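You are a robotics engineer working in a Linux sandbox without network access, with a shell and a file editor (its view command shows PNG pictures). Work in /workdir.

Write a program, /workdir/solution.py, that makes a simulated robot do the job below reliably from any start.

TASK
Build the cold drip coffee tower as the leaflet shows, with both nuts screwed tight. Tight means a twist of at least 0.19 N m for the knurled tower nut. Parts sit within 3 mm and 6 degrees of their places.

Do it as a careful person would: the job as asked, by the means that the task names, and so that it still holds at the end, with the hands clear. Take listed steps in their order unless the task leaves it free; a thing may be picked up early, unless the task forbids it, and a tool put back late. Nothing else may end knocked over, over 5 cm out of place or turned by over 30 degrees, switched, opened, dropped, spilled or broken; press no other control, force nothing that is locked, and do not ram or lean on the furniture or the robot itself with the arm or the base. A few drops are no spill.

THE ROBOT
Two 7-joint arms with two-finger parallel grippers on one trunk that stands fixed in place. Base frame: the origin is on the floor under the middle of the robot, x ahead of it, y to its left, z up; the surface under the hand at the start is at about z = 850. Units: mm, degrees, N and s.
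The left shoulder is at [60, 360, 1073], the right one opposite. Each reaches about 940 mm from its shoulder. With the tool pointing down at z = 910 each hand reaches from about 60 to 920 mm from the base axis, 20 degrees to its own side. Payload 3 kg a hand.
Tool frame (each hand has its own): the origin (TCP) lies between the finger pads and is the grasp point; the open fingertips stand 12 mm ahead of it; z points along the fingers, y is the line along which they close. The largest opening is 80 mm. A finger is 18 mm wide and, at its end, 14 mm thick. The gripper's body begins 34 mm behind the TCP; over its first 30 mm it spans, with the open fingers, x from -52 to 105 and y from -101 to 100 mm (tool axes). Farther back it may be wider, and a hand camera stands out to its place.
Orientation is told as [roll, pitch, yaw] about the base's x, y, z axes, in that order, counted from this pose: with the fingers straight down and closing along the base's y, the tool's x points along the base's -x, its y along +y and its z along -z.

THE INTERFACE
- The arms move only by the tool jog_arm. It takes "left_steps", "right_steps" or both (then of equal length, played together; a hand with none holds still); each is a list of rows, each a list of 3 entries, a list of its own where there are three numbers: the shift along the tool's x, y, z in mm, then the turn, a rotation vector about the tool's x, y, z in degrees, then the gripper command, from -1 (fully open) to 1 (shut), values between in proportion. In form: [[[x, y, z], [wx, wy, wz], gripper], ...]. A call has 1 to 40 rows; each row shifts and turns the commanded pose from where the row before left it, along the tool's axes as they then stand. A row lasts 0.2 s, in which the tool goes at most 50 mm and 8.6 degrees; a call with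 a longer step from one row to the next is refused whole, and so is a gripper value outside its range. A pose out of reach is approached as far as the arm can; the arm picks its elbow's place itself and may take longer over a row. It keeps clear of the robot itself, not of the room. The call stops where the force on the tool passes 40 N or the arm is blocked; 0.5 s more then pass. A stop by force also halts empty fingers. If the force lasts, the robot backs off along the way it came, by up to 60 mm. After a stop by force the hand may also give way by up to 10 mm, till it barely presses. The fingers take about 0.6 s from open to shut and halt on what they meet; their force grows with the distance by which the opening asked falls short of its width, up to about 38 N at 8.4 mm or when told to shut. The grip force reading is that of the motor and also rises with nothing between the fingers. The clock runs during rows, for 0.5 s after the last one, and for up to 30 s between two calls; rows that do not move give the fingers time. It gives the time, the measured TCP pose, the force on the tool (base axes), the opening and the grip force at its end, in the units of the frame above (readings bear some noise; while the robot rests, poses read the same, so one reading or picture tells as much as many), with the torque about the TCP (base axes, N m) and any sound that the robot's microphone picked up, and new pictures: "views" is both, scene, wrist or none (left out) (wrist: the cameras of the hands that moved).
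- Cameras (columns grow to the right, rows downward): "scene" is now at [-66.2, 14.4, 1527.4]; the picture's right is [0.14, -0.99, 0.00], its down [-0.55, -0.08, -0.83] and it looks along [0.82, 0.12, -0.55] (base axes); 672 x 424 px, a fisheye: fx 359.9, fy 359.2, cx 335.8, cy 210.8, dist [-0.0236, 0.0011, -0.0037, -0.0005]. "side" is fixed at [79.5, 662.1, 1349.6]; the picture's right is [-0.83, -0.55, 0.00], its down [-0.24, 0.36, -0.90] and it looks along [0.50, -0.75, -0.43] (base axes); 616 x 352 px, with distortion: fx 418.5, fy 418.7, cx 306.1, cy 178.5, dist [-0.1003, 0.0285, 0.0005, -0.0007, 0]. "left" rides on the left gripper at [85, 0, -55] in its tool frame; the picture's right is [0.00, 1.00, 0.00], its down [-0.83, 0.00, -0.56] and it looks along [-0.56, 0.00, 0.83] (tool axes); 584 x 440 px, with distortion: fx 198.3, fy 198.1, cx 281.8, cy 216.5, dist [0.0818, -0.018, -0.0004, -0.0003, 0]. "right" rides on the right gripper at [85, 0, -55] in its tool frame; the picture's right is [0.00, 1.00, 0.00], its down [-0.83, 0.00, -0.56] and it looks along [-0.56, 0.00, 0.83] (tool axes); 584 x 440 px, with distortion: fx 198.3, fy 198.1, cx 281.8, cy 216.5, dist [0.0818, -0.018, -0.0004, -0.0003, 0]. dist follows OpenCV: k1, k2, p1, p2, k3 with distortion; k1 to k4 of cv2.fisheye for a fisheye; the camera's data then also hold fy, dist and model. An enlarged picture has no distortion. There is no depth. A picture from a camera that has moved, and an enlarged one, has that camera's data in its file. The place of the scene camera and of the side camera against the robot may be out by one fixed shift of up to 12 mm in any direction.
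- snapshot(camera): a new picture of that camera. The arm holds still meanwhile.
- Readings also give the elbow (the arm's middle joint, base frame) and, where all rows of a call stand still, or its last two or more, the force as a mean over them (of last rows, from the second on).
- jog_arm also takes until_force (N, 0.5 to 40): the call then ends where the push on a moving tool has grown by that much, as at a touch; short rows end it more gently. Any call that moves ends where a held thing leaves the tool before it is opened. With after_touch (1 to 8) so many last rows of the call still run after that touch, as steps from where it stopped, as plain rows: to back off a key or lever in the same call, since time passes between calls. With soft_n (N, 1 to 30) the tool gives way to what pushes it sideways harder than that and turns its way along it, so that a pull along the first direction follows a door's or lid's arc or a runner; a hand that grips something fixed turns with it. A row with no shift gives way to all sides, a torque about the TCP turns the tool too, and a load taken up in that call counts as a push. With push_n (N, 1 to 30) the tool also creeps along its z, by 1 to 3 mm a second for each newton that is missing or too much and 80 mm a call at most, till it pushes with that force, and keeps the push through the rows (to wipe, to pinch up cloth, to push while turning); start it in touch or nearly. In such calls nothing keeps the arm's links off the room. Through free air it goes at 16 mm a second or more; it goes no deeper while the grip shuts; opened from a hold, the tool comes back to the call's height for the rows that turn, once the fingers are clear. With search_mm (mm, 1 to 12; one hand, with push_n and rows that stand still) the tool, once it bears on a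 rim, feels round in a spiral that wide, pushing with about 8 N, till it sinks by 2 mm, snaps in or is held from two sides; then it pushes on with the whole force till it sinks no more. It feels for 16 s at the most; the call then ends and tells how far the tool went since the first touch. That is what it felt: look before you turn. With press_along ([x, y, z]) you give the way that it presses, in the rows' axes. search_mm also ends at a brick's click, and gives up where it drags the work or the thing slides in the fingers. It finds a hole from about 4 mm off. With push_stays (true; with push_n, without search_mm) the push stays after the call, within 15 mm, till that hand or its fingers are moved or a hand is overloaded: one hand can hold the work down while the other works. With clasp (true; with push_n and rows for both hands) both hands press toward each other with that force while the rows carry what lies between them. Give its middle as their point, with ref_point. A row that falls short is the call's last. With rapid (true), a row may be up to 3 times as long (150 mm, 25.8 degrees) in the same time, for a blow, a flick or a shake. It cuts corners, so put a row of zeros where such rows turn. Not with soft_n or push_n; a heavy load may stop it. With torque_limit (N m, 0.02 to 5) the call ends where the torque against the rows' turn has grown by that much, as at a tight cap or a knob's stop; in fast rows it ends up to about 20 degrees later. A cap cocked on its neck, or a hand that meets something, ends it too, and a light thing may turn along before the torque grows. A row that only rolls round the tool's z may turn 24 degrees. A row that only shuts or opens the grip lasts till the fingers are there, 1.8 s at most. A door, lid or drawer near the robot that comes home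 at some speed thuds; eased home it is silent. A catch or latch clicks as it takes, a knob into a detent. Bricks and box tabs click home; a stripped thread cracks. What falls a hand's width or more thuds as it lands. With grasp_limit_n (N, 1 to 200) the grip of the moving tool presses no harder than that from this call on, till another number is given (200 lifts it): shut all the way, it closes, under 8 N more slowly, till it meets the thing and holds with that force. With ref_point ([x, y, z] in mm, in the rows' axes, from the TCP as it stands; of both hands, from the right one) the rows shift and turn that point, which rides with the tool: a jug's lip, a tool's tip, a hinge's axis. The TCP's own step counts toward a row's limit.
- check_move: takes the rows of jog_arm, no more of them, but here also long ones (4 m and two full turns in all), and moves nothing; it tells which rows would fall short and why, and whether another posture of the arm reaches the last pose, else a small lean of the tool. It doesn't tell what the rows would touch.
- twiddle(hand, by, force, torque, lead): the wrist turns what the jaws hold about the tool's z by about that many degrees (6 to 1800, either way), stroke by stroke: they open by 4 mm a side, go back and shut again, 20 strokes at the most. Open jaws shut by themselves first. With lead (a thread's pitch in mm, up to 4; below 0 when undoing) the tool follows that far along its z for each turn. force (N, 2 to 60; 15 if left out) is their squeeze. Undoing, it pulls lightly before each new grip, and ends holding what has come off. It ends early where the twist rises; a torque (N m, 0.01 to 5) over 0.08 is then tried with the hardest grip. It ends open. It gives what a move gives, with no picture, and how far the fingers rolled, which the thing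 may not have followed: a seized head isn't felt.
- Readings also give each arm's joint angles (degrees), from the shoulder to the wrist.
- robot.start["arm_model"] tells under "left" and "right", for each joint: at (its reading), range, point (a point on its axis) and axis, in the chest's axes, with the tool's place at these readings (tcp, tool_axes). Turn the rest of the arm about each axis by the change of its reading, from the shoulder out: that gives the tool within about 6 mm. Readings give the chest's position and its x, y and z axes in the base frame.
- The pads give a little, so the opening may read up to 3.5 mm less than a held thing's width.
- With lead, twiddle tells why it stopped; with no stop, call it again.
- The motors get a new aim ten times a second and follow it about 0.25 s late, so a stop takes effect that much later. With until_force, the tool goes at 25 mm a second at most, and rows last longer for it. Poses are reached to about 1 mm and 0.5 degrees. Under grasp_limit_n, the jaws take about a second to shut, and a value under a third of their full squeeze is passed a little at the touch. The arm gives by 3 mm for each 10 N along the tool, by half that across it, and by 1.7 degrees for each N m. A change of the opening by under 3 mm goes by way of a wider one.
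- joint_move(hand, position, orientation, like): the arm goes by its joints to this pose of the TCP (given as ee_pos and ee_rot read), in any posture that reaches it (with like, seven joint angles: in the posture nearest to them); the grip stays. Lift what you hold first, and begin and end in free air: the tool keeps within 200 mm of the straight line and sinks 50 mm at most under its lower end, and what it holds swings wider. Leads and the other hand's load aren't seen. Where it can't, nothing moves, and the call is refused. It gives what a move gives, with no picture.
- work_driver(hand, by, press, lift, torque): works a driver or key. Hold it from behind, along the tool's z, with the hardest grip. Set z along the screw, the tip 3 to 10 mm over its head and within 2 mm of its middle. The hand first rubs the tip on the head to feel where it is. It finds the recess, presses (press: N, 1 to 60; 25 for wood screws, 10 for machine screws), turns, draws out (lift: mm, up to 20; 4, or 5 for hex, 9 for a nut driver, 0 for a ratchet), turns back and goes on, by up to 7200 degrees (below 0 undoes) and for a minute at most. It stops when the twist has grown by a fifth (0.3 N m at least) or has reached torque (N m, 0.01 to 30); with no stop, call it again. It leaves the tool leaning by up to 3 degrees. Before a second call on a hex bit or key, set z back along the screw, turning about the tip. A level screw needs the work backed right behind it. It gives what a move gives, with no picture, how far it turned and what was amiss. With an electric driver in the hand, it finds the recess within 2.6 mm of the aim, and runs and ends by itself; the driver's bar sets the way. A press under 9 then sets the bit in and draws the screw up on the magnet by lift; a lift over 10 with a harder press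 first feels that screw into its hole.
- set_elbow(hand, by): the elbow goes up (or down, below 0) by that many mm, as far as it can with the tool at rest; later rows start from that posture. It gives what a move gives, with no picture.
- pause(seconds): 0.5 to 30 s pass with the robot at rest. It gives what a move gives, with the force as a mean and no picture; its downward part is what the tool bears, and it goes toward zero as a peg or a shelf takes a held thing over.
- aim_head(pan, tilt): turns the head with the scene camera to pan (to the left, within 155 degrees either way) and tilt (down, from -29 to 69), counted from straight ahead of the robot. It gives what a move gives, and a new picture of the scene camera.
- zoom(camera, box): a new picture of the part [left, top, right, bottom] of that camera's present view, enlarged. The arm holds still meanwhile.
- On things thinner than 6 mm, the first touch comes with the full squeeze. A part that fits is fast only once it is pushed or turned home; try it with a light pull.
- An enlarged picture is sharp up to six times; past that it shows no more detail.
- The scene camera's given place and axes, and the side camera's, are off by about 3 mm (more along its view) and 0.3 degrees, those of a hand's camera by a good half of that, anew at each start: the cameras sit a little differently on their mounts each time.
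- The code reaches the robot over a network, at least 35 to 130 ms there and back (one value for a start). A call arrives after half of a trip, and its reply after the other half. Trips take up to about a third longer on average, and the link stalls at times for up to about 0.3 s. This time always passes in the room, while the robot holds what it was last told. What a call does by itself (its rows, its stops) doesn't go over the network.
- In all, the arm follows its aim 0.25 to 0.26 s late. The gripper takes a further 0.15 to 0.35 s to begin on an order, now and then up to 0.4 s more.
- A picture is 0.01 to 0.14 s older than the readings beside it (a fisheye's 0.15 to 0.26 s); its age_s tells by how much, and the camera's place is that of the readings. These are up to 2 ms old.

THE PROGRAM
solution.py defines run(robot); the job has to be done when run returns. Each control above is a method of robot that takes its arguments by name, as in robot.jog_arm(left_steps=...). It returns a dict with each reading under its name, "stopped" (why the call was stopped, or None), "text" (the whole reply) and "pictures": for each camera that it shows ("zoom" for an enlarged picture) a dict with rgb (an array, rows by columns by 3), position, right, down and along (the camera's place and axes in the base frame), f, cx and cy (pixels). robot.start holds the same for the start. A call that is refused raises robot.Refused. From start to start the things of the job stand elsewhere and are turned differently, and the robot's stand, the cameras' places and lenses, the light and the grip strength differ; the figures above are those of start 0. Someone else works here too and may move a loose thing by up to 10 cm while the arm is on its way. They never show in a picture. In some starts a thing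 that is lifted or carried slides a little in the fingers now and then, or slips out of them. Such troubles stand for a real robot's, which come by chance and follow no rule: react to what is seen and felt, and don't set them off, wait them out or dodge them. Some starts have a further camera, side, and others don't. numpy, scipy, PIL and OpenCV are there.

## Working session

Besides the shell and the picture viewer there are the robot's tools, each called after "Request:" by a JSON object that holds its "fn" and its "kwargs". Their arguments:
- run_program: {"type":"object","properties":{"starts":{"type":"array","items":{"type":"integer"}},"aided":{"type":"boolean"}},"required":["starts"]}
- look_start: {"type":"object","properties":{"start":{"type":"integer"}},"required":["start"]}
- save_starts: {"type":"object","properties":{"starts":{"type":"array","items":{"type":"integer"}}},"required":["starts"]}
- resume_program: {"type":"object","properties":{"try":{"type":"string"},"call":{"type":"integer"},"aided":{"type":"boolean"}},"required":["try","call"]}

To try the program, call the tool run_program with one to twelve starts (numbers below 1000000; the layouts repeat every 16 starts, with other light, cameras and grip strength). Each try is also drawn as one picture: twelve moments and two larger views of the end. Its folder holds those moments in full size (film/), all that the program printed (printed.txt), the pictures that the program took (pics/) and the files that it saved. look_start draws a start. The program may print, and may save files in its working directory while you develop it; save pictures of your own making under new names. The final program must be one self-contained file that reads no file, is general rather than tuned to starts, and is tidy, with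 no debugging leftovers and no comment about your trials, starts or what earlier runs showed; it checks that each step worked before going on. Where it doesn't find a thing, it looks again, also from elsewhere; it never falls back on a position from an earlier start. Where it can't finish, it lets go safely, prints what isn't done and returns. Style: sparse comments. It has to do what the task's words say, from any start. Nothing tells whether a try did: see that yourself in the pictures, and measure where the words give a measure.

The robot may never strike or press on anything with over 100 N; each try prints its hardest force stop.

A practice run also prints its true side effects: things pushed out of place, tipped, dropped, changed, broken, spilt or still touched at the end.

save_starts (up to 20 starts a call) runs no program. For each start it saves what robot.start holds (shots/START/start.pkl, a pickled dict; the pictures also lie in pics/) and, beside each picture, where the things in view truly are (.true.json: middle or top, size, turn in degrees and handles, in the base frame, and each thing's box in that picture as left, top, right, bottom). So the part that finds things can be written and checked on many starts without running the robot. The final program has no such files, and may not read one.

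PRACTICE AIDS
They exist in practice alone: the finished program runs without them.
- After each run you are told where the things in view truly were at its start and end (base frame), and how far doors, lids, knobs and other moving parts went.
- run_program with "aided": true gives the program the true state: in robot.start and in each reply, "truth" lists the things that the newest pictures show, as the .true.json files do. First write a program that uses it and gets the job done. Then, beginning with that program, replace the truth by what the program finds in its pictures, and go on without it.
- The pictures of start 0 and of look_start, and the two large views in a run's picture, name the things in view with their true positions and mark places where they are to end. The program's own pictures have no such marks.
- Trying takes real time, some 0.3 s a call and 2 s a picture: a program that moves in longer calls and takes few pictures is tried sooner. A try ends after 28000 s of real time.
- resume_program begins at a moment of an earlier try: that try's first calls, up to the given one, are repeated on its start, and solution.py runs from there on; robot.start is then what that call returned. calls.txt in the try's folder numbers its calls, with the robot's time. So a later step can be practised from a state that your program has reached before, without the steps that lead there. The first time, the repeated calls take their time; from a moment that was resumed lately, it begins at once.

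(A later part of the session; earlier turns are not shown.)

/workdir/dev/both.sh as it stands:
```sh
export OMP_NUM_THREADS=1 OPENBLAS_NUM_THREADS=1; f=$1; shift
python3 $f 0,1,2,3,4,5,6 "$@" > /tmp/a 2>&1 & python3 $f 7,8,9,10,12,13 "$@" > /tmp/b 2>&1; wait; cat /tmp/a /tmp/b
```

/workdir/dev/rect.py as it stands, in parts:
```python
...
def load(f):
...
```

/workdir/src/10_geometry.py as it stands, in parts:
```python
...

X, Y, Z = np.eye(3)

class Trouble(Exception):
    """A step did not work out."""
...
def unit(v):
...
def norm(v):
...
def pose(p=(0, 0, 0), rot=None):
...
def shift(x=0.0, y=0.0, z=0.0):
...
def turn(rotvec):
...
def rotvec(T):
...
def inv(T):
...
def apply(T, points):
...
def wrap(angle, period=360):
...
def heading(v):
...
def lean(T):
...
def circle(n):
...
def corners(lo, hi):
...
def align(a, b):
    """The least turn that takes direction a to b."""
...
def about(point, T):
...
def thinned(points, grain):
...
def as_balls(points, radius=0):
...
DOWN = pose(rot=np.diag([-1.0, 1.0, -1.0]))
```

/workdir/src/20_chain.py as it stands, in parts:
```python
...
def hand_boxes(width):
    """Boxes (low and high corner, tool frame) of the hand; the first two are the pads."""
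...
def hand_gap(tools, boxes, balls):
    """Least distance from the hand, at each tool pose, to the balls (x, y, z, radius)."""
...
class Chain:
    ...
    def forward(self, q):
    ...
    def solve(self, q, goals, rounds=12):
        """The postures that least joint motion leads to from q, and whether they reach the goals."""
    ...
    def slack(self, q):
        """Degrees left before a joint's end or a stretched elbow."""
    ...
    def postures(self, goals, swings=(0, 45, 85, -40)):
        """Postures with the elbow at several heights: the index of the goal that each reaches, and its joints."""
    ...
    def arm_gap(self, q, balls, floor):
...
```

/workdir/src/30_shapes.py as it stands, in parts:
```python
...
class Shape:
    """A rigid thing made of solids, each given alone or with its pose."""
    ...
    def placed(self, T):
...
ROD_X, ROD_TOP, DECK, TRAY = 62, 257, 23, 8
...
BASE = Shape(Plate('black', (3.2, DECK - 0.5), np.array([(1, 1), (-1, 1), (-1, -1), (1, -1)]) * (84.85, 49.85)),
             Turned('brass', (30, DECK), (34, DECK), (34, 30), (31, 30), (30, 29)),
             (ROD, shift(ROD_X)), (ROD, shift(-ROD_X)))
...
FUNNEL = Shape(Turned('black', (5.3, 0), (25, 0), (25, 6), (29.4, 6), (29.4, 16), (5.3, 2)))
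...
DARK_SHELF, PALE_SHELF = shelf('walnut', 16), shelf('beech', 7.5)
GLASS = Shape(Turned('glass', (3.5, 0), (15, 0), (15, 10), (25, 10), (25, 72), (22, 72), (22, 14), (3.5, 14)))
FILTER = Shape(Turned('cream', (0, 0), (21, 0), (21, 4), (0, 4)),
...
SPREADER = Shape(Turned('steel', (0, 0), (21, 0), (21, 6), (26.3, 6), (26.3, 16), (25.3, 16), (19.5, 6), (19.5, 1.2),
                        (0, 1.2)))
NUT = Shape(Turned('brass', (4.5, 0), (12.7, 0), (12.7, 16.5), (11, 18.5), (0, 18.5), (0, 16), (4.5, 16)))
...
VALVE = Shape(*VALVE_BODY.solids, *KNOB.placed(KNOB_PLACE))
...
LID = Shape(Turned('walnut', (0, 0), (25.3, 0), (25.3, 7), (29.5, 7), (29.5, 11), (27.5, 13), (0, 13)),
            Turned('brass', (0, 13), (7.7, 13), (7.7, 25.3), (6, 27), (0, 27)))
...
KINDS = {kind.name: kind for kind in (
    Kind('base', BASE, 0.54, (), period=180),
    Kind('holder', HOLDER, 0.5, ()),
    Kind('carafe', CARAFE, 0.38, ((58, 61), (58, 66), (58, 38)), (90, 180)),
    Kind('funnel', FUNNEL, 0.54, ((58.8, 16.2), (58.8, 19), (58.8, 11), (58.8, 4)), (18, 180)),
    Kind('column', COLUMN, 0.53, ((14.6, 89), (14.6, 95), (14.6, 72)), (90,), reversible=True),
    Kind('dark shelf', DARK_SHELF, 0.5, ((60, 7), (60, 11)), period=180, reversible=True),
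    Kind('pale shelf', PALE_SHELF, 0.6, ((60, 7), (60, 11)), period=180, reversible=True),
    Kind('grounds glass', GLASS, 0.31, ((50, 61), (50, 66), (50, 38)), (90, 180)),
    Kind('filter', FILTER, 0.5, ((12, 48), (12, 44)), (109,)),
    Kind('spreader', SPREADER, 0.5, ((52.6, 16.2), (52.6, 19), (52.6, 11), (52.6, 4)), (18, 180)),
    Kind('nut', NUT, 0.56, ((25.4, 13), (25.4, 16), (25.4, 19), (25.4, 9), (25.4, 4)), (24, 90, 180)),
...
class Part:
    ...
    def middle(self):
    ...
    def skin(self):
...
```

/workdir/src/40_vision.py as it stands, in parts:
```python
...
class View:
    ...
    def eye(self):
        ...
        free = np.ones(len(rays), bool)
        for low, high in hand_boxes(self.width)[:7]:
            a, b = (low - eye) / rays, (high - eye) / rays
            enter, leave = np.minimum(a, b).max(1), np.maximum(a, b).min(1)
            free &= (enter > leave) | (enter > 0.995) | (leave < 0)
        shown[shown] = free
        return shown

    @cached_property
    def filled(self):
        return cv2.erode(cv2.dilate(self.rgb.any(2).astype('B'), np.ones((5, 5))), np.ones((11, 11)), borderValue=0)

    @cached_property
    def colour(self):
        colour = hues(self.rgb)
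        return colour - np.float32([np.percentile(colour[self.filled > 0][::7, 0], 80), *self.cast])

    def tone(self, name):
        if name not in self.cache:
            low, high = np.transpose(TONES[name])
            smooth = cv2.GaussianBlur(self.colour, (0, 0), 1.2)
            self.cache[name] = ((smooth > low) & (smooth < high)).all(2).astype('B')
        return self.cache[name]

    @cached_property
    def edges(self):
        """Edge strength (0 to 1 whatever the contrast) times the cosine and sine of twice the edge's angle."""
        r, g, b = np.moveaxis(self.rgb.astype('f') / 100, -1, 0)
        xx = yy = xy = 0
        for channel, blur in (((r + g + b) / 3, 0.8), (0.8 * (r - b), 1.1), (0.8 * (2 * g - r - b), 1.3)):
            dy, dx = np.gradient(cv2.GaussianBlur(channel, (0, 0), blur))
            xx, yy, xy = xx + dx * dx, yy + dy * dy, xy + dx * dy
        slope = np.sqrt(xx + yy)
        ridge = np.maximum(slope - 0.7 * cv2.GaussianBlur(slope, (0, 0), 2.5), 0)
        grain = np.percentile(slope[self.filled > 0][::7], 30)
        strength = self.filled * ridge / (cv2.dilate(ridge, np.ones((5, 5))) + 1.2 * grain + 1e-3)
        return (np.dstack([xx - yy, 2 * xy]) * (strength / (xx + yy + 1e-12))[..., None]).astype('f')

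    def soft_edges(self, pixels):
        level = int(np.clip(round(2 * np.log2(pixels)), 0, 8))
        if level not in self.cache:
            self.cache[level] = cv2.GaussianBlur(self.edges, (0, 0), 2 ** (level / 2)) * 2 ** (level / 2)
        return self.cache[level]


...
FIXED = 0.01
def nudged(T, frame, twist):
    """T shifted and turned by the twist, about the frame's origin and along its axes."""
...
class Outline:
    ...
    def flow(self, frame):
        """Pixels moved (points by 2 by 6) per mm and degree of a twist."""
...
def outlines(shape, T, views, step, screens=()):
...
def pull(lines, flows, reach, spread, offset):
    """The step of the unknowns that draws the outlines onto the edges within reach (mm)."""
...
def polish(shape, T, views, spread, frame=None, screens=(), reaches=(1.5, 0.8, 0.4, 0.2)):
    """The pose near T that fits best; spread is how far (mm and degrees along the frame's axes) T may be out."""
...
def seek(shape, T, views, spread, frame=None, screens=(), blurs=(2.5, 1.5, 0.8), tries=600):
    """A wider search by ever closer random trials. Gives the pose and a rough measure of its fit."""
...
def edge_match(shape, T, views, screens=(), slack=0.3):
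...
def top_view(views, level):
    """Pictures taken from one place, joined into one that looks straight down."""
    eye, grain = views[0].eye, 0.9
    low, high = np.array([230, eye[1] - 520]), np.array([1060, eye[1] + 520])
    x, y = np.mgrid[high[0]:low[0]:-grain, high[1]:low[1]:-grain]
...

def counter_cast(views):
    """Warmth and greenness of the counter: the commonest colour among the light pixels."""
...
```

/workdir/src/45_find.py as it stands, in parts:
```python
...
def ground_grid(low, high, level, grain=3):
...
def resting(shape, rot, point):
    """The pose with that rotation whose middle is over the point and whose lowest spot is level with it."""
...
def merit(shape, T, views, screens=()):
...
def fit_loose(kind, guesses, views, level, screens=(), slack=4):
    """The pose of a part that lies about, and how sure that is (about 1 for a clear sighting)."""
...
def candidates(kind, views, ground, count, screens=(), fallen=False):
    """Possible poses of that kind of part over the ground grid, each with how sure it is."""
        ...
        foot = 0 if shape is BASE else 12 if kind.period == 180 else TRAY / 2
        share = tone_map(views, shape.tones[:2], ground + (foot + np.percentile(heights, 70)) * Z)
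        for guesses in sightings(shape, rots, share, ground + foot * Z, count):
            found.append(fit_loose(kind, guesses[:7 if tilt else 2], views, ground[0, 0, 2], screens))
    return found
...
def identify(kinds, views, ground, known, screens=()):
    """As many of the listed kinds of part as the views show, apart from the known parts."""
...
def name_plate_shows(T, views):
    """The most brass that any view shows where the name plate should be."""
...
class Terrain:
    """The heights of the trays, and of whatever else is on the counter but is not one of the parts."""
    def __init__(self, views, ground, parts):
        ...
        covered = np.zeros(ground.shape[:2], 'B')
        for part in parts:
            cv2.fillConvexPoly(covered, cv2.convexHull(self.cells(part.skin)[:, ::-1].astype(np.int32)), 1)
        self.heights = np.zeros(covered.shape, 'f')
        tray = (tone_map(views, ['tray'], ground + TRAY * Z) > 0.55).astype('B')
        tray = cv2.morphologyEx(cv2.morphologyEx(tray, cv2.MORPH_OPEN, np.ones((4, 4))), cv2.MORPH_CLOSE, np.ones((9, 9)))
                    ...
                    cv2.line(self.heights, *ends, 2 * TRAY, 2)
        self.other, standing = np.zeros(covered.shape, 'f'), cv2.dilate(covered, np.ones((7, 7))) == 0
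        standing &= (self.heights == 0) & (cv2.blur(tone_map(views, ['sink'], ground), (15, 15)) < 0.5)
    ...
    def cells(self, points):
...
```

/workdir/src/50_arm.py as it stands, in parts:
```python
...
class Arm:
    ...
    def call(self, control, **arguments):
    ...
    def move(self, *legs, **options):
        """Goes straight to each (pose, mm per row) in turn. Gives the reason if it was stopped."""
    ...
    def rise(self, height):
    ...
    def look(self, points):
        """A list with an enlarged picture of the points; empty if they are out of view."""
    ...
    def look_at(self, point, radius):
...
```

View /workdir/pics/s.png

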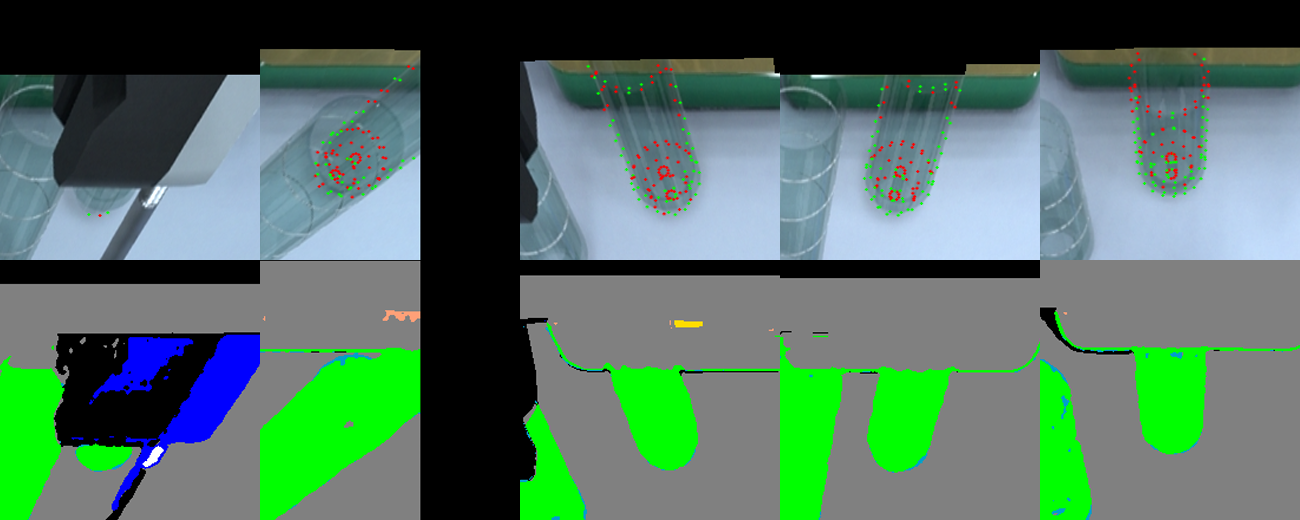

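```bash
cd /workdir; python3 - <<'E'
s=open('src/45_find.py').read()
s=s.replace("(foot + np.percentile(heights, 70)) * Z","(foot + min(np.percentile(heights, 70), 25)) * Z")
s=s.replace("found.append(fit_loose(kind, guesses[:7 if tilt else 2], views, ground[0, 0, 2], screens))","found.append(fit_loose(kind, guesses[:7 if tilt else 2], views, ground[0, 0, 2], screens,\n                                   6 if shape.size > 40 else 4))")
s=s.replace('''        self.other, standing =''','''        for part in parts:
            if part.kind.shape in (DARK_SHELF, PALE_SHELF):
                self.heights[tuple(self.cells(apply(part.pose, SHELF_RESTS)).T)] = part.middle[2] - self.level
        self.other, standing =''')
s=s.rstrip()+'''

    @cached_property
    def relief(self):
        return as_balls((self.ground + self.heights[..., None] * Z)[self.heights > 0])

    @cached_property
    def clutter(self):
        walls = [self.ground[(self.other >= h) & (cv2.erode(self.other, np.ones((3, 3))) < h + 15)] + h * Z
                 for h in range(10, 150, 15)]
        return as_balls(thinned(np.vstack(walls), 12))

    def free_spots(self, radius, parts, wish, count):
        """Flat, bare places with room around them, as near to the wished one as may be."""
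        free = self.bare & (cv2.dilate(self.heights, np.ones((3, 3))) == self.heights)
        free[:np.argmax(self.heights.any(1))] = False
        empty = np.ones(free.shape, 'B')
        for part in parts:
            empty[tuple(self.cells(part.skin).T)] = 0
        edge, room = (3 * cv2.distanceTransform(mask.astype('B'), cv2.DIST_L2, 5) - radius for mask in (free, empty))
        cost = np.where((edge > 12) & (room > 25), norm(self.ground[..., :2] - wish) - 4 * np.minimum(room, 70), np.inf)
        spots = []
        while len(spots) < count and np.isfinite(cost).any():
            spots.append(self.ground[index := np.unravel_index(cost.argmin(), cost.shape)] + self.heights[index] * Z)
            cost[norm(self.ground - spots[-1]) < 140] = np.inf
        return spots


'''
open('src/45_find.py','w').write(s)
s=open('src/30_shapes.py').read()
s=s.replace("GLASS = Shape(","SHELF_RESTS = np.array([(x * side, y, 0) for x in range(36, 45, 2) for y in range(-25, 26, 2) for side in (1, -1)])\nGLASS = Shape(",1)
open('src/30_shapes.py','w').write(s)
s=open('src/40_vision.py').read()
s=s.replace("np.array([1060, eye[1] + 520])","np.array([1130, eye[1] + 520])")
open('src/40_vision.py','w').write(s)
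E
cat > src/60_plan.py <<'E'
# ---------------------------------------------------------------- choosing grips and ways

SPINS = np.array([turn(angle * Z) for angle in range(0, 360, 15)])
STAND_OFF = 80
TRUNK = np.array([(-20, 0, z, 170) for z in range(700, 1700, 100)], float)


def crowding(gap, least, ample):
    """A cost that is small for an ample gap and endless below the least one."""
    return np.where(gap < least, np.inf, (ample / np.maximum(gap, least)) ** 2)


def within(balls, point, radius):
    return balls[norm(balls[:, :2] - point[:2]) < radius + balls[:, 3]]


def slant_cost(tools):
    slant = 180 - lean(tools)
    return np.where(slant > 86, np.inf, (slant / 40) ** 2)


@dataclass(eq=False)
class Target:
    """Where a part may be let go: on the tower, or, with a tilt, on a free spot."""
    pose: np.ndarray
    depth: float = 0  # how far it slides in
    fall: float = 0  # how far above its seat it is let go
    support: Part = None
    tilt: float = None
    cost: float = 0

    def tools(self, shape, grasp):
        if self.tilt is None:
            return shift(z=self.fall) @ self.pose @ SPINS @ grasp
        return self.pose @ SPINS @ resting(shape, turn(self.tilt * grasp[:3, 1]), np.zeros(3)) @ grasp

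    def spin_costs(self, kind):
        if self.tilt is not None or not kind.period:
            return np.zeros(len(SPINS))
        return np.where(np.arange(0, 360, 15) % kind.period, 7 if kind.shape is VALVE else np.inf, 0)


@dataclass
class Grip:
    arm: Arm
    part: Part
    grasp: np.ndarray  # the tool's pose in the part's frame
    width: float
    joints: np.ndarray  # the posture at the stand-off


class Planner:
    """Judges poses and ways against the scene as it is known now."""

    def __init__(self, arms, parts, terrain):
        self.arms, self.parts, self.terrain = arms, parts, terrain
        self.level = terrain.level if terrain else COUNTER
        self.top = max([self.level + ROD_TOP] + [p.skin[:, 2].max() for p in parts if p.seat is not None])
        self.balls, self.bulk = cache(self.balls), cache(self.bulk)

    def balls(self, *without):
        return as_balls(np.vstack([np.empty((0, 3))] + [p.skin for p in self.parts if p not in without]))

    def bulk(self, arm, without):
        """Coarse balls for all that the arm has to keep away from."""
        other = next(a for a in self.arms if a is not arm)
        links = [as_balls(np.linspace(a[0], b[0], 6), radius + 20) for a, b, radius in other.chain.links(other.joints[None])]
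        return np.vstack([as_balls(thinned(self.balls(without)[:, :3], 14), 4), TRUNK, *links,
                          as_balls(apply(other.tool, [(10, 0, -85)]), 145)])

    def opening(self, width):
        return min(80, width + 15)

    def lift(self, part):
        """How far the part is lifted straight up."""
        on_tower = any(p.seat is not None and norm(p.skin[:, :2] - part.middle[:2]).min() < 15 for p in self.parts)
        return max(50, (self.top + 25 if on_tower else self.level + 125) - part.skin[:, 2].min())

    def hand_cost(self, tools, opening, ways, close, others):
        """The cost of the hand's clearance at each tool pose, and on the ways that start there."""
        boxes, cost, spot = hand_boxes(opening), slant_cost(tools), tools[0, :3, 3]
        extremes = np.vstack([corners(*box) for box in boxes])
        floor = (tools[:, 2, :3] @ extremes.T).min(1) + tools[:, 2, 3] - self.level
        cost += crowding(floor, 1.2, 1.2)
        relief = np.vstack([within(self.terrain.relief, spot, 70), within(self.terrain.relief, spot, 170)[::7]])
        for balls, least, ample in ((close, 0.7, 0.7), (relief, 1, 3), (within(others, spot, 330), 2.5, 8)):
            todo = np.isfinite(cost)
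            cost[todo] += crowding(np.min([hand_gap(T[todo], boxes, balls) for T in (tools, *ways)], 0), least, ample)
        todo = np.isfinite(cost)
        cost[todo] += 0.5 * np.maximum(0, 18 - hand_gap(tools[todo], boxes, within(self.terrain.clutter, spot, 330)))
        body = (tools[:, 2, :3] @ extremes[48:].T).min(1) + tools[:, 2, 3] - self.level
        return cost + crowding(body, 6, 14)

    def posture_cost(self, arm, part, cost, tools, ways):
        """Adds the cost of the best posture for each tool pose; gives also its joints at the first way's end."""
        total, joints = np.full(len(tools), np.inf), np.zeros((len(tools), 7))
        if not np.isfinite(cost).any():
            return total, joints
        index, first = arm.chain.postures(tools[np.isfinite(cost)])
        index = np.flatnonzero(np.isfinite(cost))[index]
        cost, q = cost[index], first
        for goals in (tools, *ways[::-1]):
            if not len(index):
                return total, joints
            q, reached = arm.chain.solve(first, goals[index])
            cost = cost + np.where(reached, 0, np.inf) + crowding(arm.chain.slack(q), 8, 12)
            cost += crowding(arm.chain.arm_gap(q, self.bulk(arm, part), self.level + 20), 8, 18)
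            good = np.isfinite(cost)
            index, first, q, cost = index[good], first[good], q[good], cost[good]
        cost += np.abs(q - arm.joints).max(1) / 300 + np.abs(q[:, 2]) / 150
        order = np.argsort(-cost)
        total[index[order]], joints[index[order]] = cost[order], q[order]
        return total, joints

    def pick_costs(self, arms, part, grasps, width):
        tools = part.pose @ grasps
        ways = [tools @ shift(z=-back) for back in (15, 35, 60)] + [shift(z=50) @ tools]
        cost = self.hand_cost(tools, self.opening(width), ways, as_balls(part.skin), self.balls(part))
        todo = np.isfinite(cost)
        cost[todo] += crowding(hand_gap(tools[todo], hand_boxes(width + 3), as_balls(part.skin)), 0.9, 0)
        if part.kind.period == 180:
            cost += crowding(np.abs(grasps[:, 1, 1]), 0.75, 0)
        ways = [tools @ shift(z=-STAND_OFF), shift(z=self.lift(part)) @ tools]
        return [self.posture_cost(arm, part, cost, tools, ways) for arm in arms]

    def entry(self, target):
        """How far above the target a part arrives."""
        return self.top + 28 - target.pose[2, 3] - target.fall if target.tilt is None else 120

    def place_costs(self, arms, part, grasp, width, target):
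        tools = target.tools(part.kind.shape, grasp)
        close = [target.support] if target.support and target.support.kind.shape is not BASE else []
        cost = self.hand_cost(tools, self.opening(width) - 6, [shift(z=40) @ tools],
                              as_balls(close[0].skin if close else np.empty((0, 3))), self.balls(part, *close))
        sight = apply(grasp, CAMERA_MOUNT[:3, 3])
        cost += target.cost + (max(0, 35 - np.degrees(np.arccos(unit(sight)[2]))) / 12) ** 2 * (target.tilt is None)
        return [self.posture_cost(arm, part, cost, tools, [shift(z=self.entry(target)) @ tools]) for arm in arms]

    def best_grip(self, parts, targets):
        """The cheapest way to take one of the parts such that it can be let go at one of the targets."""
        kind, choices = parts[0].kind, []
        for part, (rank, (width, height)), pitch in itertools.product(parts, enumerate(kind.grips), range(-165, 181, 15)):
            spin = heading(part.pose[2, :3]) if lean(part.pose) > 8 else 0
            grasp = turn(spin * Z) @ shift(z=height) @ turn(pitch * Y) @ DOWN @ shift(z=-3)
            pick = cache(lambda p=part, g=grasp, w=width: self.pick_costs(self.arms, p, SPINS @ g, w))
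            least = 0.5 * rank + slant_cost(part.pose @ SPINS @ grasp).min()
            choices += [(least + t.cost + slant_cost(t.tools(kind.shape, grasp))[0], rank, part, grasp, width, pick, t)
                        for t in targets if np.isfinite(least) and not (pitch and kind.shape is NUT and t.tilt is None)]
        best, grip, index = np.inf, None, np.arange(len(SPINS))
        for least, rank, part, grasp, width, pick, target in sorted(choices, key=lambda choice: choice[0]):
            if least + 2.5 >= best:
                break
            able = [(arm, *found) for arm, found in zip(self.arms, pick()) if np.isfinite(found[0]).any()]
            places = self.place_costs([arm for arm, *_ in able], part, grasp, width, target) if able else []
            for (arm, cost, joints), (onward, _) in zip(able, places):
                cost = cost + 0.5 * rank + (onward + target.spin_costs(kind)[index - index[:, None]]).min(1)
                if cost.min() < best:
                    best, grip = cost.min(), Grip(arm, part, SPINS[cost.argmin()] @ grasp, width, joints[cost.argmin()])
        return grip

    def best_release(self, arm, width, targets):
        """For the part in the hand: the best target, the tool's pose there and the posture above it."""
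        best, grasp = (np.inf,), inv(arm.hold)
        for target in targets:
            cost, joints = self.place_costs([arm], arm.load, grasp, width, target)[0]
            cost += target.spin_costs(arm.load.kind)
            if cost.min() < best[0]:
                best = cost.min(), target, target.tools(arm.load.kind.shape, grasp)[cost.argmin()], joints[cost.argmin()]
        return best[1:]

    def clearance(self, arm, q):
        """The least gap round the arm, the hand and its load in each posture."""
        balls, tools = self.bulk(arm, arm.load), arm.chain.forward(q)[0]
        gap = np.minimum(hand_gap(tools, hand_boxes(arm.width), balls), arm.chain.arm_gap(q, balls, self.level + 20))
        points = corners((-50, -100, -50), (110, 100, -34)) if not arm.load else apply(
            arm.hold, thinned(arm.load.kind.shape.skin, 12))
        points = np.vstack([points, 12 * Z]) @ tools[:, :3, :3].transpose(0, 2, 1) + tools[:, None, :3, 3]
        if arm.load:
            distance, nearest = cKDTree(balls[:, :3]).query(points)
            gap = np.minimum(gap, (distance - balls[nearest, 3]).min(1))
        return np.minimum(gap, points[..., 2].min(1) - self.level - 30)

    def route(self, arm, goal):
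        """Postures to pass through on the way to the goal posture."""
        def above(q):
            T = arm.chain.forward(q[None])[0][0]
            inward = unit((arm.chain.points[0] - T[:3, 3]) * (1, 1, 0))
            poses = [pose(inward * back + Z * max(30, self.top + up - T[2, 3])) @ T
                     for up, back in ((60, 0), (150, 0), (150, 90), (200, 180))]
            found, reached = arm.chain.solve(np.tile(q, (len(poses), 1)), np.array(poses), 25)
            return [()] + [(tuple(v),) for v in found[reached & (arm.chain.slack(found) > 5)]]

        @cache
        def shortfall(a, b):
            q = np.linspace(a, b, 3 + int(np.abs(np.subtract(a, b)).max() / 3))
            tools = arm.chain.forward(q)[0]
            away = norm(tools[:, None, :3, 3] - ends[:, :3, 3])
            lack = np.minimum(35, (gaps - 2 + 0.12 * away).min(1)) - self.clearance(arm, q)
            low = np.minimum(self.level + 230, (ends[:, 2, 3] - 10 + 0.3 * (away - 60)).min(1)) - tools[:, 2, 3]
            far = tools[:, 0, 3] - max(680, ends[:, 0, 3].max() + 30)
            return max(0, lack.max(), low.max() / 4, far.max() / 4)

        both = np.array([arm.joints, goal])
        ends, gaps = arm.chain.forward(both)[0], self.clearance(arm, both)
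        routes = [(tuple(both[0]), *a, *home, *b, tuple(both[1]))
                  for a, home, b in itertools.product(above(both[0]), [(), (tuple(arm.home_joints),)], above(both[1]))]
        best = np.inf, None
        for route in sorted(routes, key=lambda r: np.abs(np.diff(r, axis=0)).max(1).sum() + 30 * len(r)):
            best = min(best, (max(map(shortfall, route, route[1:])), route))
            if best[0] == 0:
                break
        if best[0] > 15:
            raise Trouble(f'there is no free way for the {arm.side} arm')
        return np.array(best[1])

    def travel(self, arm, goal, joints):
        route = self.route(arm, joints)
        stops = np.vstack([np.linspace(a, b, 2 + int(np.abs(b - a)[:6].max() / 70))[1:] for a, b in zip(route, route[1:])])
        for q, T in zip(stops, [*arm.chain.forward(stops)[0][:-1], goal]):
            arm.swing(T, q)

    def vantages(self, arm, point, distance, count, spread):
        """Free poses and postures from which the camera sees the point, as different as the spread asks."""
        tools = []
        for yaw, bearing, height in itertools.product(range(0, 360, 40), range(90, 271, 45), (55, 75)):
            out = apply(turn(bearing * Z) @ turn(-height * Y), X)
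            rot = turn(yaw * Z) @ DOWN
            rot = align(apply(rot, unit((-0.35, 0, 1))), -out) @ rot
            tools.append(pose(point + distance * out / out[2] ** 0.7) @ rot @ pose(-arm.mount[:3, 3]))
        index, q = arm.chain.postures(np.array(tools), (0, 45))
        tools = np.array(tools)[index]
        good = (lean(tools) > 130) & (tools[:, 0, 3] < 800)
        good[good] = self.clearance(arm, q[good]) > 35 if good.any() else False
        tools, q, chosen = tools[good], q[good], []
        looks = np.hstack([2 * unit((tools @ arm.mount)[:, :3, 3] - point), spread * tools[:, :3, 0]])
        for _ in range(min(count, len(q))):
            novelty = norm(looks[:, None] - looks[chosen]).min(1, initial=9)
            chosen.append(np.argmax(novelty - np.abs(q - arm.joints)[:, :6].max(1) / 150
                                    - np.abs(q - arm.joints)[:, 6] / 600))
        return [(tools[i], q[i]) for i in sorted(chosen, key=lambda i: q[i, 6])]


E
sed -i 's/^X, Y, Z = np.eye(3)/X, Y, Z = np.eye(3)\nCOUNTER = 850/' src/10_geometry.py
cat > src/70_job.py <<'E'
# ---------------------------------------------------------------- the job

@dataclass(eq=False)
class Step:
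    name: str
    support: str
    place: tuple  # in the support's frame
    depth: float
    falls: tuple = (0,)


STEPS = (Step('carafe', 'base', (0, 0, DECK), 8),
         Step('funnel', 'carafe', (0, 0, 66), 6),
         *(Step('column', 'base', (x, 0, DECK), ROD_TOP - DECK, (0, 15, 35)) for x in (ROD_X, -ROD_X)),
         Step('dark shelf', 'base', (0, 0, DECK + 100), ROD_TOP - DECK - 100),
         Step('grounds glass', 'dark shelf', (0, 0, 0), 10),
         Step('filter', 'grounds glass', (0, 0, 14), 58, (21, 25, 29)),  # the fingers don't fit into the glass
         Step('spreader', 'grounds glass', (0, 0, 66), 6),
         *(Step('column', 'base', (x, 0, DECK + 110), ROD_TOP - DECK - 110, (0, 10)) for x in (ROD_X, -ROD_X)),
         Step('pale shelf', 'base', (0, 0, DECK + 210), ROD_TOP - DECK - 210),
         *(Step('nut', 'base', (x, 0, DECK + 220), ROD_TOP - DECK - 220) for x in (ROD_X, -ROD_X)),
         Step('valve', 'pale shelf', (0, 0, -14.5), 24.5),
         Step('bung', 'valve', (0, 0, 34.5), 13.5),
         Step('tank', 'bung', (0, 0, 0), 13.5),
         Step('lid', 'tank', (0, 0, 85), 7))


def differ(A, B, shape):
    """By how many mm and degrees two poses of a shape differ."""
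    return norm(apply(A, shape.middle) - apply(B, shape.middle)), norm(rotvec(inv(A) @ B))


class Job:
    def __init__(self, robot):
        self.robot, readings = robot, dict(robot.start)
        self.arms = [Arm(robot, readings, side) for side in ('left', 'right')]
        self.parts, self.built, self.terrain, self.base = [], {}, None, None

    def planner(self):
        return Planner(self.arms, self.parts, self.terrain)

    @property
    def loose(self):
        return [p for p in self.parts if p.seat is None and p.kind.grips]

    @property
    def tower(self):
        return Shape(*(s for p in self.parts if p.seat is not None for s in p.kind.shape.placed(p.seat)))

    def set_tower(self, T):
        for part in self.parts:
            if part.seat is not None:
                part.pose = T @ part.seat

    def screens(self, part):
        return [(p.kind.shape, p.pose) for p in self.parts if p is not part and norm((p.middle - part.middle)[:2]) < 200]

    def park(self, arm):
        if np.abs(arm.joints - arm.home_joints).max() > 10:
            self.planner().travel(arm, arm.home, arm.home_joints)

    def take_over(self, arm):
        self.park(next(a for a in self.arms if a is not arm))

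    # ------------------------------------------------------------ looking round

    def survey(self, arm, offset=(0, 0)):
        """Top views of this arm's side of the counter."""
        self.take_over(arm)
        views = []
        for x, y, z, pitch in ((440, 400, 1250, 0), (440, 80, 1250, 0), (640, 230, 1215, 4)):
            planner, y = self.planner(), (y + offset[1]) * arm.outward
            goals = np.array([shift(x + offset[0] - back, y, z + back / 2) @ turn(pitch * Y) @ DOWN for back in (0, 60, 140)])
            index, q = arm.chain.postures(goals, (0,))
            for i in np.flatnonzero(planner.clearance(arm, q) > 30)[:1]:
                planner.travel(arm, goals[index[i]], q[i])
                tiles = [view for near, far in ((260, 600), (590, 1100)) for side in range(-560, 560, 280)
                         if abs(side + 140 - y) < 400
                         for view in arm.look(corners((near, side - 5, COUNTER), (far, side + 285, COUNTER)))]
                views.append(top_view(tiles, COUNTER))
        return views

    def calibrate(self, arm, earlier):
        """Finds how the camera sits on the hand, from pictures of the base taken from several sides."""
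        self.take_over(arm)
        planner, views = self.planner(), []
        for goal, joints in planner.vantages(arm, self.base.pose[:3, 3], 430, 6, 1):
            try:
                planner.travel(arm, goal, joints)
            except self.robot.Refused:
                continue
            views += arm.look(apply(self.base.pose, corners((-100, -65, 0), (100, 65, 60))))
            if len(views) in (1, 5):
                views += arm.look(apply(self.base.pose, corners((-75, -20, 150), (75, 20, ROD_TOP + 10))))
        if len(views) < 4:
            raise Trouble('the base cannot be seen from enough sides')
        twist, spread = np.zeros(12), np.array([2, 2, 2, 0.2, 0.2, 0.2, 4, 4, 3, 0.05, 0.05, 2])
        for reach in (3, 2.5, 2, 1.2, 0.7, 0.4, 0.25, 0.2, 0.2):
            mount, T = nudged(arm.mount, arm.mount, twist[:6]), nudged(self.base.pose, self.base.pose, twist[6:])
            for view in views:
                view.camera = view.tool @ mount
            lines = outlines(BASE, T, views, 4)
            twist += pull(lines, [np.dstack([-o.flow(o.view.camera), o.flow(T)]) for o in lines], reach, spread, twist)
        if edge_match(BASE, T, views) < 0.45:
            raise Trouble('the base is not where it was first seen')
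        for view in earlier:
            view.camera = view.tool @ mount @ inv(view.tool @ arm.mount) @ view.camera
        arm.mount, self.base.pose = mount, T
        return views

    def prepare(self):
        for arm in self.arms:
            arm.rise(max(1, 1240 - arm.tool[2, 3]))
        surveys = [self.survey(arm) for arm in self.arms]
        for arm, views in zip(self.arms, surveys):
            arm.cast = counter_cast(views)
            for view in views:
                view.cast = arm.cast
        views = sum(surveys, [])
        found = candidates(KINDS['base'], views, ground_grid(*WORK_AREA, COUNTER), 4)
        if not found:
            raise Trouble('the base is not in sight')
        self.base = Part(KINDS['base'], max(found, key=lambda fit: fit[0])[1], np.eye(4))
        self.parts = [self.base]
        close = sum((self.calibrate(arm, earlier) for arm, earlier in zip(self.arms[::-1], surveys[::-1])), [])
        self.base.pose = max(self.base.pose, self.base.pose @ turn(180 * Z), key=lambda T: name_plate_shows(T, views + close))
        ground = ground_grid(*WORK_AREA, self.base.pose[2, 3])
        self.parts += identify([KINDS['holder']] + [KINDS[step.name] for step in STEPS], views, ground, self.parts,
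                               [(BASE, self.base.pose)])
        self.terrain = Terrain(views, ground, self.parts)

    def search_near(self, arm, part):
        """Looks for a part around where it was. Gives whether it is there."""
        planner, views, point = self.planner(), [], np.r_[part.middle[:2], self.terrain.level]
        for goal, joints in planner.vantages(arm, point, 340, 3, 0.3):
            planner.travel(arm, goal, joints)
            views += arm.look(point + corners((-150, -150, 0), (150, 150, 40)))
        self.parts.remove(part)
        ground = ground_grid(point - 190, point + 190, point[2])
        found = identify([part.kind], views, ground, self.parts, self.screens(part)) if views else []
        self.parts += found
        return bool(found)

    def search_all(self, attempt):
        offset = 45 * circle(5)[2 * attempt % 5]
        views = sum((self.survey(arm, offset) for arm in self.arms), [])
        fixed = [p for p in self.parts if p not in self.loose]
        self.parts = fixed + identify([KINDS[step.name] for step in STEPS if step not in self.built], views,
                                      self.terrain.ground, fixed, [(self.tower, self.base.pose)])

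    # ------------------------------------------------------------ taking a part

    def seats(self, step):
        support = next(p for p in self.parts if p.seat is not None and p.kind.name == step.support)
        T = pose(apply(support.pose, step.place), self.base.pose[:3, :3])
        return [Target(T, step.depth, fall, support, cost=(fall - step.falls[0]) / 5) for fall in step.falls]

    def rests(self, part):
        """Places to put a part down, to take it again in a better way or with the other hand."""
        shape = part.kind.shape
        tilts = {53: 0, 131: 25} if shape is VALVE else {0: 0, 90: 25} if shape.height > 45 else {0: 0, 30: 5}
        if shape in (FUNNEL, SPREADER, LID):
            tilts[45] = 8
        spots = self.terrain.free_spots(shape.radius, [p for p in self.parts if p is not part], (540, 0), 2)
        return [Target(pose(spot), tilt=side, cost=cost + norm(spot[:2] - (540, 0)) / 100)
                for spot in spots for tilt, cost in tilts.items() for side in {tilt, -tilt}]

    def observe(self, arm, part, views):
        """Adds a close picture of the part to the views and fits it anew. Gives whether it is still there."""
        views += arm.look_at(part.middle, part.kind.shape.size + 12)
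        guesses = [part.pose]
        if lean(part.pose) > 3:
            guesses += [about(part.middle, turn(12 * part.pose[:3, :3] @ axis)) @ part.pose for axis in circle(4)]
        score, T = fit_loose(part.kind, guesses, views, self.terrain.level, self.screens(part), 2)
        if score < 0.5 or merit(part.kind.shape, T, views[-1:], self.screens(part)) < 0.35 * part.kind.usual:
            return False
        part.pose = T
        return True

    def choose_grip(self, step):
        parts = [p for p in self.loose if p.kind.name == step.name]
        for part in parts:
            if part.kind.reversible and lean(part.pose) > 100:
                part.pose = part.pose @ about(part.kind.shape.middle, turn(180 * X))
        planner = Planner(self.arms, self.parts, self.terrain, parked=True)
        grip = planner.best_grip(parts, self.seats(step)) or planner.best_grip(parts, self.rests(parts[0]))
        if not grip:
            raise Trouble(f'the {step.name} cannot be gripped where it lies')
        return grip

    def pick(self, grip):
        """Gives whether the part is in the hand; if not, what is known of its place has changed."""
        arm, part, shape = grip.arm, grip.part, grip.part.kind.shape
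        self.take_over(arm)
        planner, planned, views = self.planner(), part.pose, []
        planner.travel(arm, part.pose @ grip.grasp @ shift(z=-STAND_OFF), grip.joints)
        arm.opening, stand_off = planner.opening(grip.width), arm.tool
        for back in (36, 0):
            if not self.observe(arm, part, views):
                arm.move((stand_off, 20))
                self.search_near(arm, part)
                return False
            distance, angle = differ(planned, part.pose, shape)
            if distance > 5 or angle > 8:
                arm.move((stand_off, 20))
                return False
            goal = part.pose @ grip.grasp @ shift(z=-back)
            arm.move((goal @ shift(z=-28), 5), (goal @ shift(z=-5), 5), (goal, 2), until_force=4)
            if norm(arm.tool[:3, 3] - goal[:3, 3]) > 3.5:
                arm.move((stand_off, 10))
                raise Trouble(f'the hand met something on its way to the {part.kind.name}')
        arm.grip(0)
        if not -4 < arm.width - grip.width < 2:
            arm.grip(planner.opening(grip.width))
            arm.move((stand_off, 10))
            raise Trouble(f'the fingers missed the {part.kind.name}')
        hold = inv(arm.tool) @ part.pose
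        pinch = apply(hold, apply(grip.grasp, 3 * Z))
        arm.load, arm.hold = part, shift(y=-pinch[1]) @ about(pinch, align(hold[:3, 2], hold[:3, 2] * (1, 0, 1))) @ hold
        arm.rise(planner.lift(part))
        return True

    # ------------------------------------------------------------ building it in

    def refit_tower(self, arm, views):
        tower, screens = self.tower, [(arm.load.kind.shape, arm.tool @ arm.hold)] if arm.load else []
        spread = (1.5, 1.5, 0.5, 0.08, 0.08, 1)
        self.set_tower(polish(tower, self.base.pose, views, spread, None, screens, (2, 1.2, 0.7, 0.4, 0.2)))

    def refit_hold(self, arm, views):
        """Measures how the part sits between the pads, where it can only slide and swivel."""
        kind, frame, T = arm.load.kind, arm.tool @ shift(z=3), arm.tool @ arm.hold
        spin = 1 if kind.period else 0.15
        kept = polish(kind.shape, T, views, (0.5, 0.15, 0.5, 0.3, 0.7, spin), frame, (), (0.8, 0.4, 0.2, 0.1))
        spread = (4, 0.2, 4, 0.4, 7, 2 * spin)
        slid = polish(kind.shape, seek(kind.shape, T, views, spread, frame, tries=1500)[0], views, spread, frame, (),
                      (0.8, 0.4, 0.2, 0.1))
        fits = [edge_match(kind.shape, T, views, slack=0.15) for T in (kept, slid)]
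        arm.hold = inv(arm.tool) @ (slid if fits[1] > 1.2 * fits[0] else kept)

    def carry(self, arm, step, width):
        """Brings the part over its seat, or else over a free spot. Gives that target and the tool's pose at it."""
        part = arm.load
        for _ in range(3):
            planner, before = self.planner(), arm.hold
            found = planner.best_release(arm, width, self.seats(step)) or planner.best_release(arm, width, self.rests(part))
            if not found:
                raise Trouble(f'there is no way to put the {part.kind.name} down')
            target, tool, joints = found
            planner.travel(arm, shift(z=planner.entry(target)) @ tool, joints)
            self.refit_hold(arm, arm.look_at(apply(arm.tool @ arm.hold, part.kind.shape.middle), part.kind.shape.size + 12))
            if target.tilt is None:
                self.refit_tower(arm, arm.look(self.base.skin))
            distance, angle = differ(before, arm.hold, part.kind.shape)
            if distance < 2.5 and angle < 4:
                break
        return target, tool

    def seated_tool(self, arm, target):
        """The tool pose nearest to the present one that seats the held part."""
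        now = arm.tool @ arm.hold
        rot = align(now[:3, 2], target.pose[:3, 2]) @ now
        if period := arm.load.kind.period:
            miss = wrap(heading(target.pose[:3, 0]) - heading(rot[:3, 0]), period)
            rot = turn(miss * (abs(miss) < 12) * target.pose[:3, 2]) @ rot
        return pose(target.pose[:3, 3], rot[:3, :3]) @ inv(arm.hold)

    def insert(self, arm, step, target):
        """Lowers the held part onto its seat."""
        shape, depth, fall = arm.load.kind.shape, target.depth, target.fall
        for attempt in range(4):
            goal = self.seated_tool(arm, self.seats(step)[0])
            if attempt == 0:
                arm.move((shift(z=max(depth + 9, arm.tool[2, 3] - goal[2, 3] - 10)) @ goal, 20),
                         (shift(z=depth + 9) @ goal, 40), until_force=5)
            arm.reach(shift(z=depth + 9) @ goal, 10, 1.5)
            mouth = self.seats(step)[0].pose[:3, 3] + depth * Z
            views = arm.look(self.base.skin) + arm.look_at(mouth + 8 * Z, shape.radius + 14)
            self.refit_hold(arm, views + (arm.look(apply(arm.tool @ arm.hold, shape.skin)) if shape.height > 40 else []))
            self.refit_tower(arm, views)
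            goal = self.seated_tool(arm, self.seats(step)[0])
            arm.reach(shift(z=depth + 3) @ goal, 3)
            end = fall if fall else -1.5
            heights = [(depth - 5, 1), (fall + 4, 40), (end, 1)] if depth - fall > 14 else [(end, 1)]
            arm.move(*[(shift(z=height) @ goal, stride) for height, stride in heights], until_force=5)
            left = arm.tool[2, 3] - goal[2, 3] - fall
            if left < 1.5 or shape is NUT and left < depth - 1:
                return
            if attempt and left + fall > depth - 5:
                arm.move(*[(arm.tool, 1)] * 5, push_n=6, search_mm=3, press_along=(-arm.tool[2, :3]).tolist())
                goal = pose(np.r_[arm.tool[:2, 3], goal[2, 3]], goal[:3, :3])
                arm.move((shift(z=fall + 4) @ goal, 40), (shift(z=end) @ goal, 1), until_force=6)
                if arm.tool[2, 3] - goal[2, 3] - fall < 1.5:
                    return
        raise Trouble(f'the {step.name} does not go onto its seat')

    def screw(self, arm):
        for _ in range(6):
            reply = arm.call('twiddle', hand=arm.side, by=1800, force=15, torque=0.3, lead=1.25)
            if reply['stopped']:
                return

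    def release(self, arm, width):
        part, arm.load = arm.load, None
        part.pose = arm.tool @ arm.hold
        arm.grip(width + 9)
        return part

    def inspect(self, arm, step, part):
        """Whether the part sits where it belongs; it is then taken as built in."""
        shape, goal = part.kind.shape, self.seats(step)[0].pose
        views = arm.look(self.base.skin) + arm.look_at(part.middle, shape.size + 10)
        self.refit_tower(arm, views)
        goal = self.seats(step)[0].pose
        part.pose = polish(shape, goal, views, (0.7, 0.7, 0.3, 0.1, 0.1, FIXED), None, self.screens(part), (1, 0.6, 0.3, 0.2))
        part.seat = inv(self.base.pose) @ part.pose
        return True

    def fit_in(self, step):
        """One go at a step. Gives whether it is done."""
        grip = self.choose_grip(step)
        if not self.pick(grip):
            return False
        arm = grip.arm
        target, tool = self.carry(arm, step, grip.width)
        above = arm.tool[2, 3]
        if target.tilt is not None:
            arm.move((shift(z=8) @ tool, 40), (shift(z=-5) @ tool, 1), until_force=3)
            self.release(arm, grip.width + 10)
            arm.rise(above - arm.tool[2, 3])
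            return False
        self.insert(arm, step, target)
        if step.name == 'nut':
            self.screw(arm)
        part = self.release(arm, grip.width)
        arm.rise(35)
        done = self.inspect(arm, step, part)
        arm.rise(max(15, above - arm.tool[2, 3]))
        if done:
            self.built[step] = part
        return done

    def build(self):
        self.prepare()
        for step in STEPS:
            for attempt in range(8):
                if not any(p.kind.name == step.name for p in self.loose):
                    self.search_all(attempt)
                elif self.fit_in(step):
                    break
            else:
                raise Trouble(f'the {step.name} could not be built in')
        for arm in self.arms:
            self.park(arm)


def run(robot):
    Job(robot).build()
E
python3 - <<'E'
s=open('/workdir/src/60_plan.py').read()
s=s.replace('''    def __init__(self, arms, parts, terrain):
        self.arms, self.parts, self.terrain = arms, parts, terrain''','''    def __init__(self, arms, parts, terrain, parked=False):
        self.arms, self.parts, self.terrain, self.parked = arms, parts, terrain, parked''')
s=s.replace('''        links = [as_balls(np.linspace(a[0], b[0], 6), radius + 20) for a, b, radius in other.chain.links(other.joints[None])]
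''','''        tool, joints = (other.home, other.home_joints) if self.parked else (other.tool, other.joints)
        links = [as_balls(np.linspace(a[0], b[0], 6), radius + 20) for a, b, radius in other.chain.links(joints[None])]
''').replace("apply(other.tool, [(10","apply(tool, [(10")
open('/workdir/src/60_plan.py','w').write(s)
E
sed -i 's/^COUNTER = 850/COUNTER = 850\nWORK_AREA = (270, -620), (1020, 620)/' src/10_geometry.py
cat > dev/t10.py <<'E'
exec(open('/workdir/dev/off.py').read())
cv2.setNumThreads(1)
class Fake:
    class Refused(Exception): pass
def setq(arm,q):
    T=arm.chain.forward(q[None])[0][0]; arm.readings.update({arm.side+'_joint angles':q,arm.side+'_ee_pos':T[:3,3],arm.side+'_ee_rot':Rotation.from_matrix((T@DOWN)[:3,:3]).as_euler('xyz',True)})
N=[0]
def swing(a,T,q): setq(a,q); N[0]+=1
Arm.swing=swing
def jog(a,T): setq(a,a.chain.solve(a.joints[None],T[None],30)[0][0])
for s in map(int,sys.argv[1].split(',')):
    r=Fake(); r.start=pickle.load(open(f'shots/{s}/start.pkl','rb')); J=Job(r); t0=time.time()
    P,B,G=pickle.load(open(f'/tmp/w{s}.pkl','rb')); J.terrain=Terrain.__new__(Terrain); vars(J.terrain).update(G)
    J.base=Part(KINDS['base'],B,np.eye(4)); J.parts=[J.base]+[Part(KINDS[n],T) for n,T in P]
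    for a in J.arms: setq(a,a.home_joints)
    o=[]
    for st in STEPS:
      for k in range(3):
        try:
            if not any(p.kind.name==st.name for p in J.loose): J.parts.append(Part(KINDS[st.name],shift(600,400,850)))
            g=J.choose_grip(st); a=g.arm; p=g.part; J.take_over(a); pl=J.planner(); N[0]=0
            T=p.pose@g.grasp; pl.travel(a,T@shift(z=-80),g.joints); jog(a,T); jog(a,shift(z=pl.lift(p))@T)
            a.load,a.hold=p,inv(g.grasp); a.readings[a.side+'_width']=g.width; pl=J.planner()
            tg,tool,q=pl.best_release(a,g.width,J.seats(st)) or pl.best_release(a,g.width,J.rests(p))
            pl.travel(a,shift(z=pl.entry(tg))@tool,q); p.pose=tool@a.hold; a.load=None
            o.append(f"{st.name[:3]}:{a.side[0]}{180-lean(T):.0f}/{180-lean(tool):.0f}"+(f'f{tg.fall}' if tg.fall else '')+(f'REST{tg.tilt}' if tg.tilt is not None else '')+(f'#{N[0]}' if N[0]>5 else ''))
            if tg.tilt is None: p.seat=inv(B)@p.pose; break
        except Trouble as e:
            o.append(f'{st.name[:3]}:FAIL({str(e)[-18:]})'); p=next(p for p in J.loose if p.kind.name==st.name); p.pose=J.seats(st)[0].pose; p.seat=inv(B)@p.pose
            for a in J.arms: a.load=None; setq(a,a.home_joints)
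            break
      else: p.pose=J.seats(st)[0].pose; p.seat=inv(B)@p.pose
    print(s,f'{time.time()-t0:.0f}s',*o,flush=True)
E
bash dev/both.sh dev/t9.py | cut -d']' -f1; timeout 280 bash dev/both.sh dev/t10.py; cat /tmp/a /tmp/b | tail -3
```

```text
0 16 21s 3s ['column 100.6 0/0', 'column 50.6 0/0', 'lid 3.0 13/17'
1 17 21s 3s ['column 50.4 0/0', 'valve 1.6 3/0', 'lid 1.3 16/19'
2 17 27s 3s ['MISSING tank'
3 17 26s 3s ['column 49.4 0/0', 'valve 2.5 27/29'
4 16 18s 3s ['column 51.1 0/0', 'column 48.9 0/0', 'dark shelf 2.5 0/0', 'bung 2.4 0/0'
5 15 22s 3s ['column 150.1 0/0', 'column 100.1 0/0', 'column 50.1 0/0', 'pale shelf 1.7 3/0'
6 17 24s 3s ['column 48.3 0/0', 'filter 2.5 0/0'
7 18 19s 3s ['bung 2.4 0/0'
8 18 25s 3s [
9 18 27s 3s ['grounds glass 8.6 175/0'
10 17 25s 3s ['column 49.2 0/0'
12 17 22s 3s ['column 49.2 0/0'
13 17 20s 3s ['column 49.7 0/0', 'lid 2.3 16/19'
3 60s car:l45/45 fun:r45/45 col:l60/60 col:l60/60 dar:l1/0 gro:r0/0 fil:r0/0f21 spr:r8/15 col:l0/0 col:l15/15 pal:l0/0 nut:FAIL(y for the left arm) nut:l0/0REST0 nut:r0/0#6 val:r27/0 bun:l0/0 tan:r15/15 lid:r0/0
7 91s car:r45/45 fun:r0/0 col:l60/60#6 col:r60/60#7 dar:l1/0 gro:l0/0 fil:l0/0f21 spr:l0/0 col:l0/0 col:l0/0 pal:l1/0 nut:r0/0 nut:l19/45 val:r1/0 bun:l15/15 tan:r0/0 lid:r45/45
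8 99s car:r45/45 fun:r0/0#6 col:l60/60 col:l75/75#6 dar:l1/0 gro:r45/45 fil:l15/15f25 spr:r0/0 col:l0/0 col:l0/0 pal:l1/0 nut:l0/0 nut:l18/0 val:l42/41REST131 val:l41/41REST131 val:l41/41REST131 bun:l0/0 tan:r0/0 lid:FAIL(y for the left arm)
```

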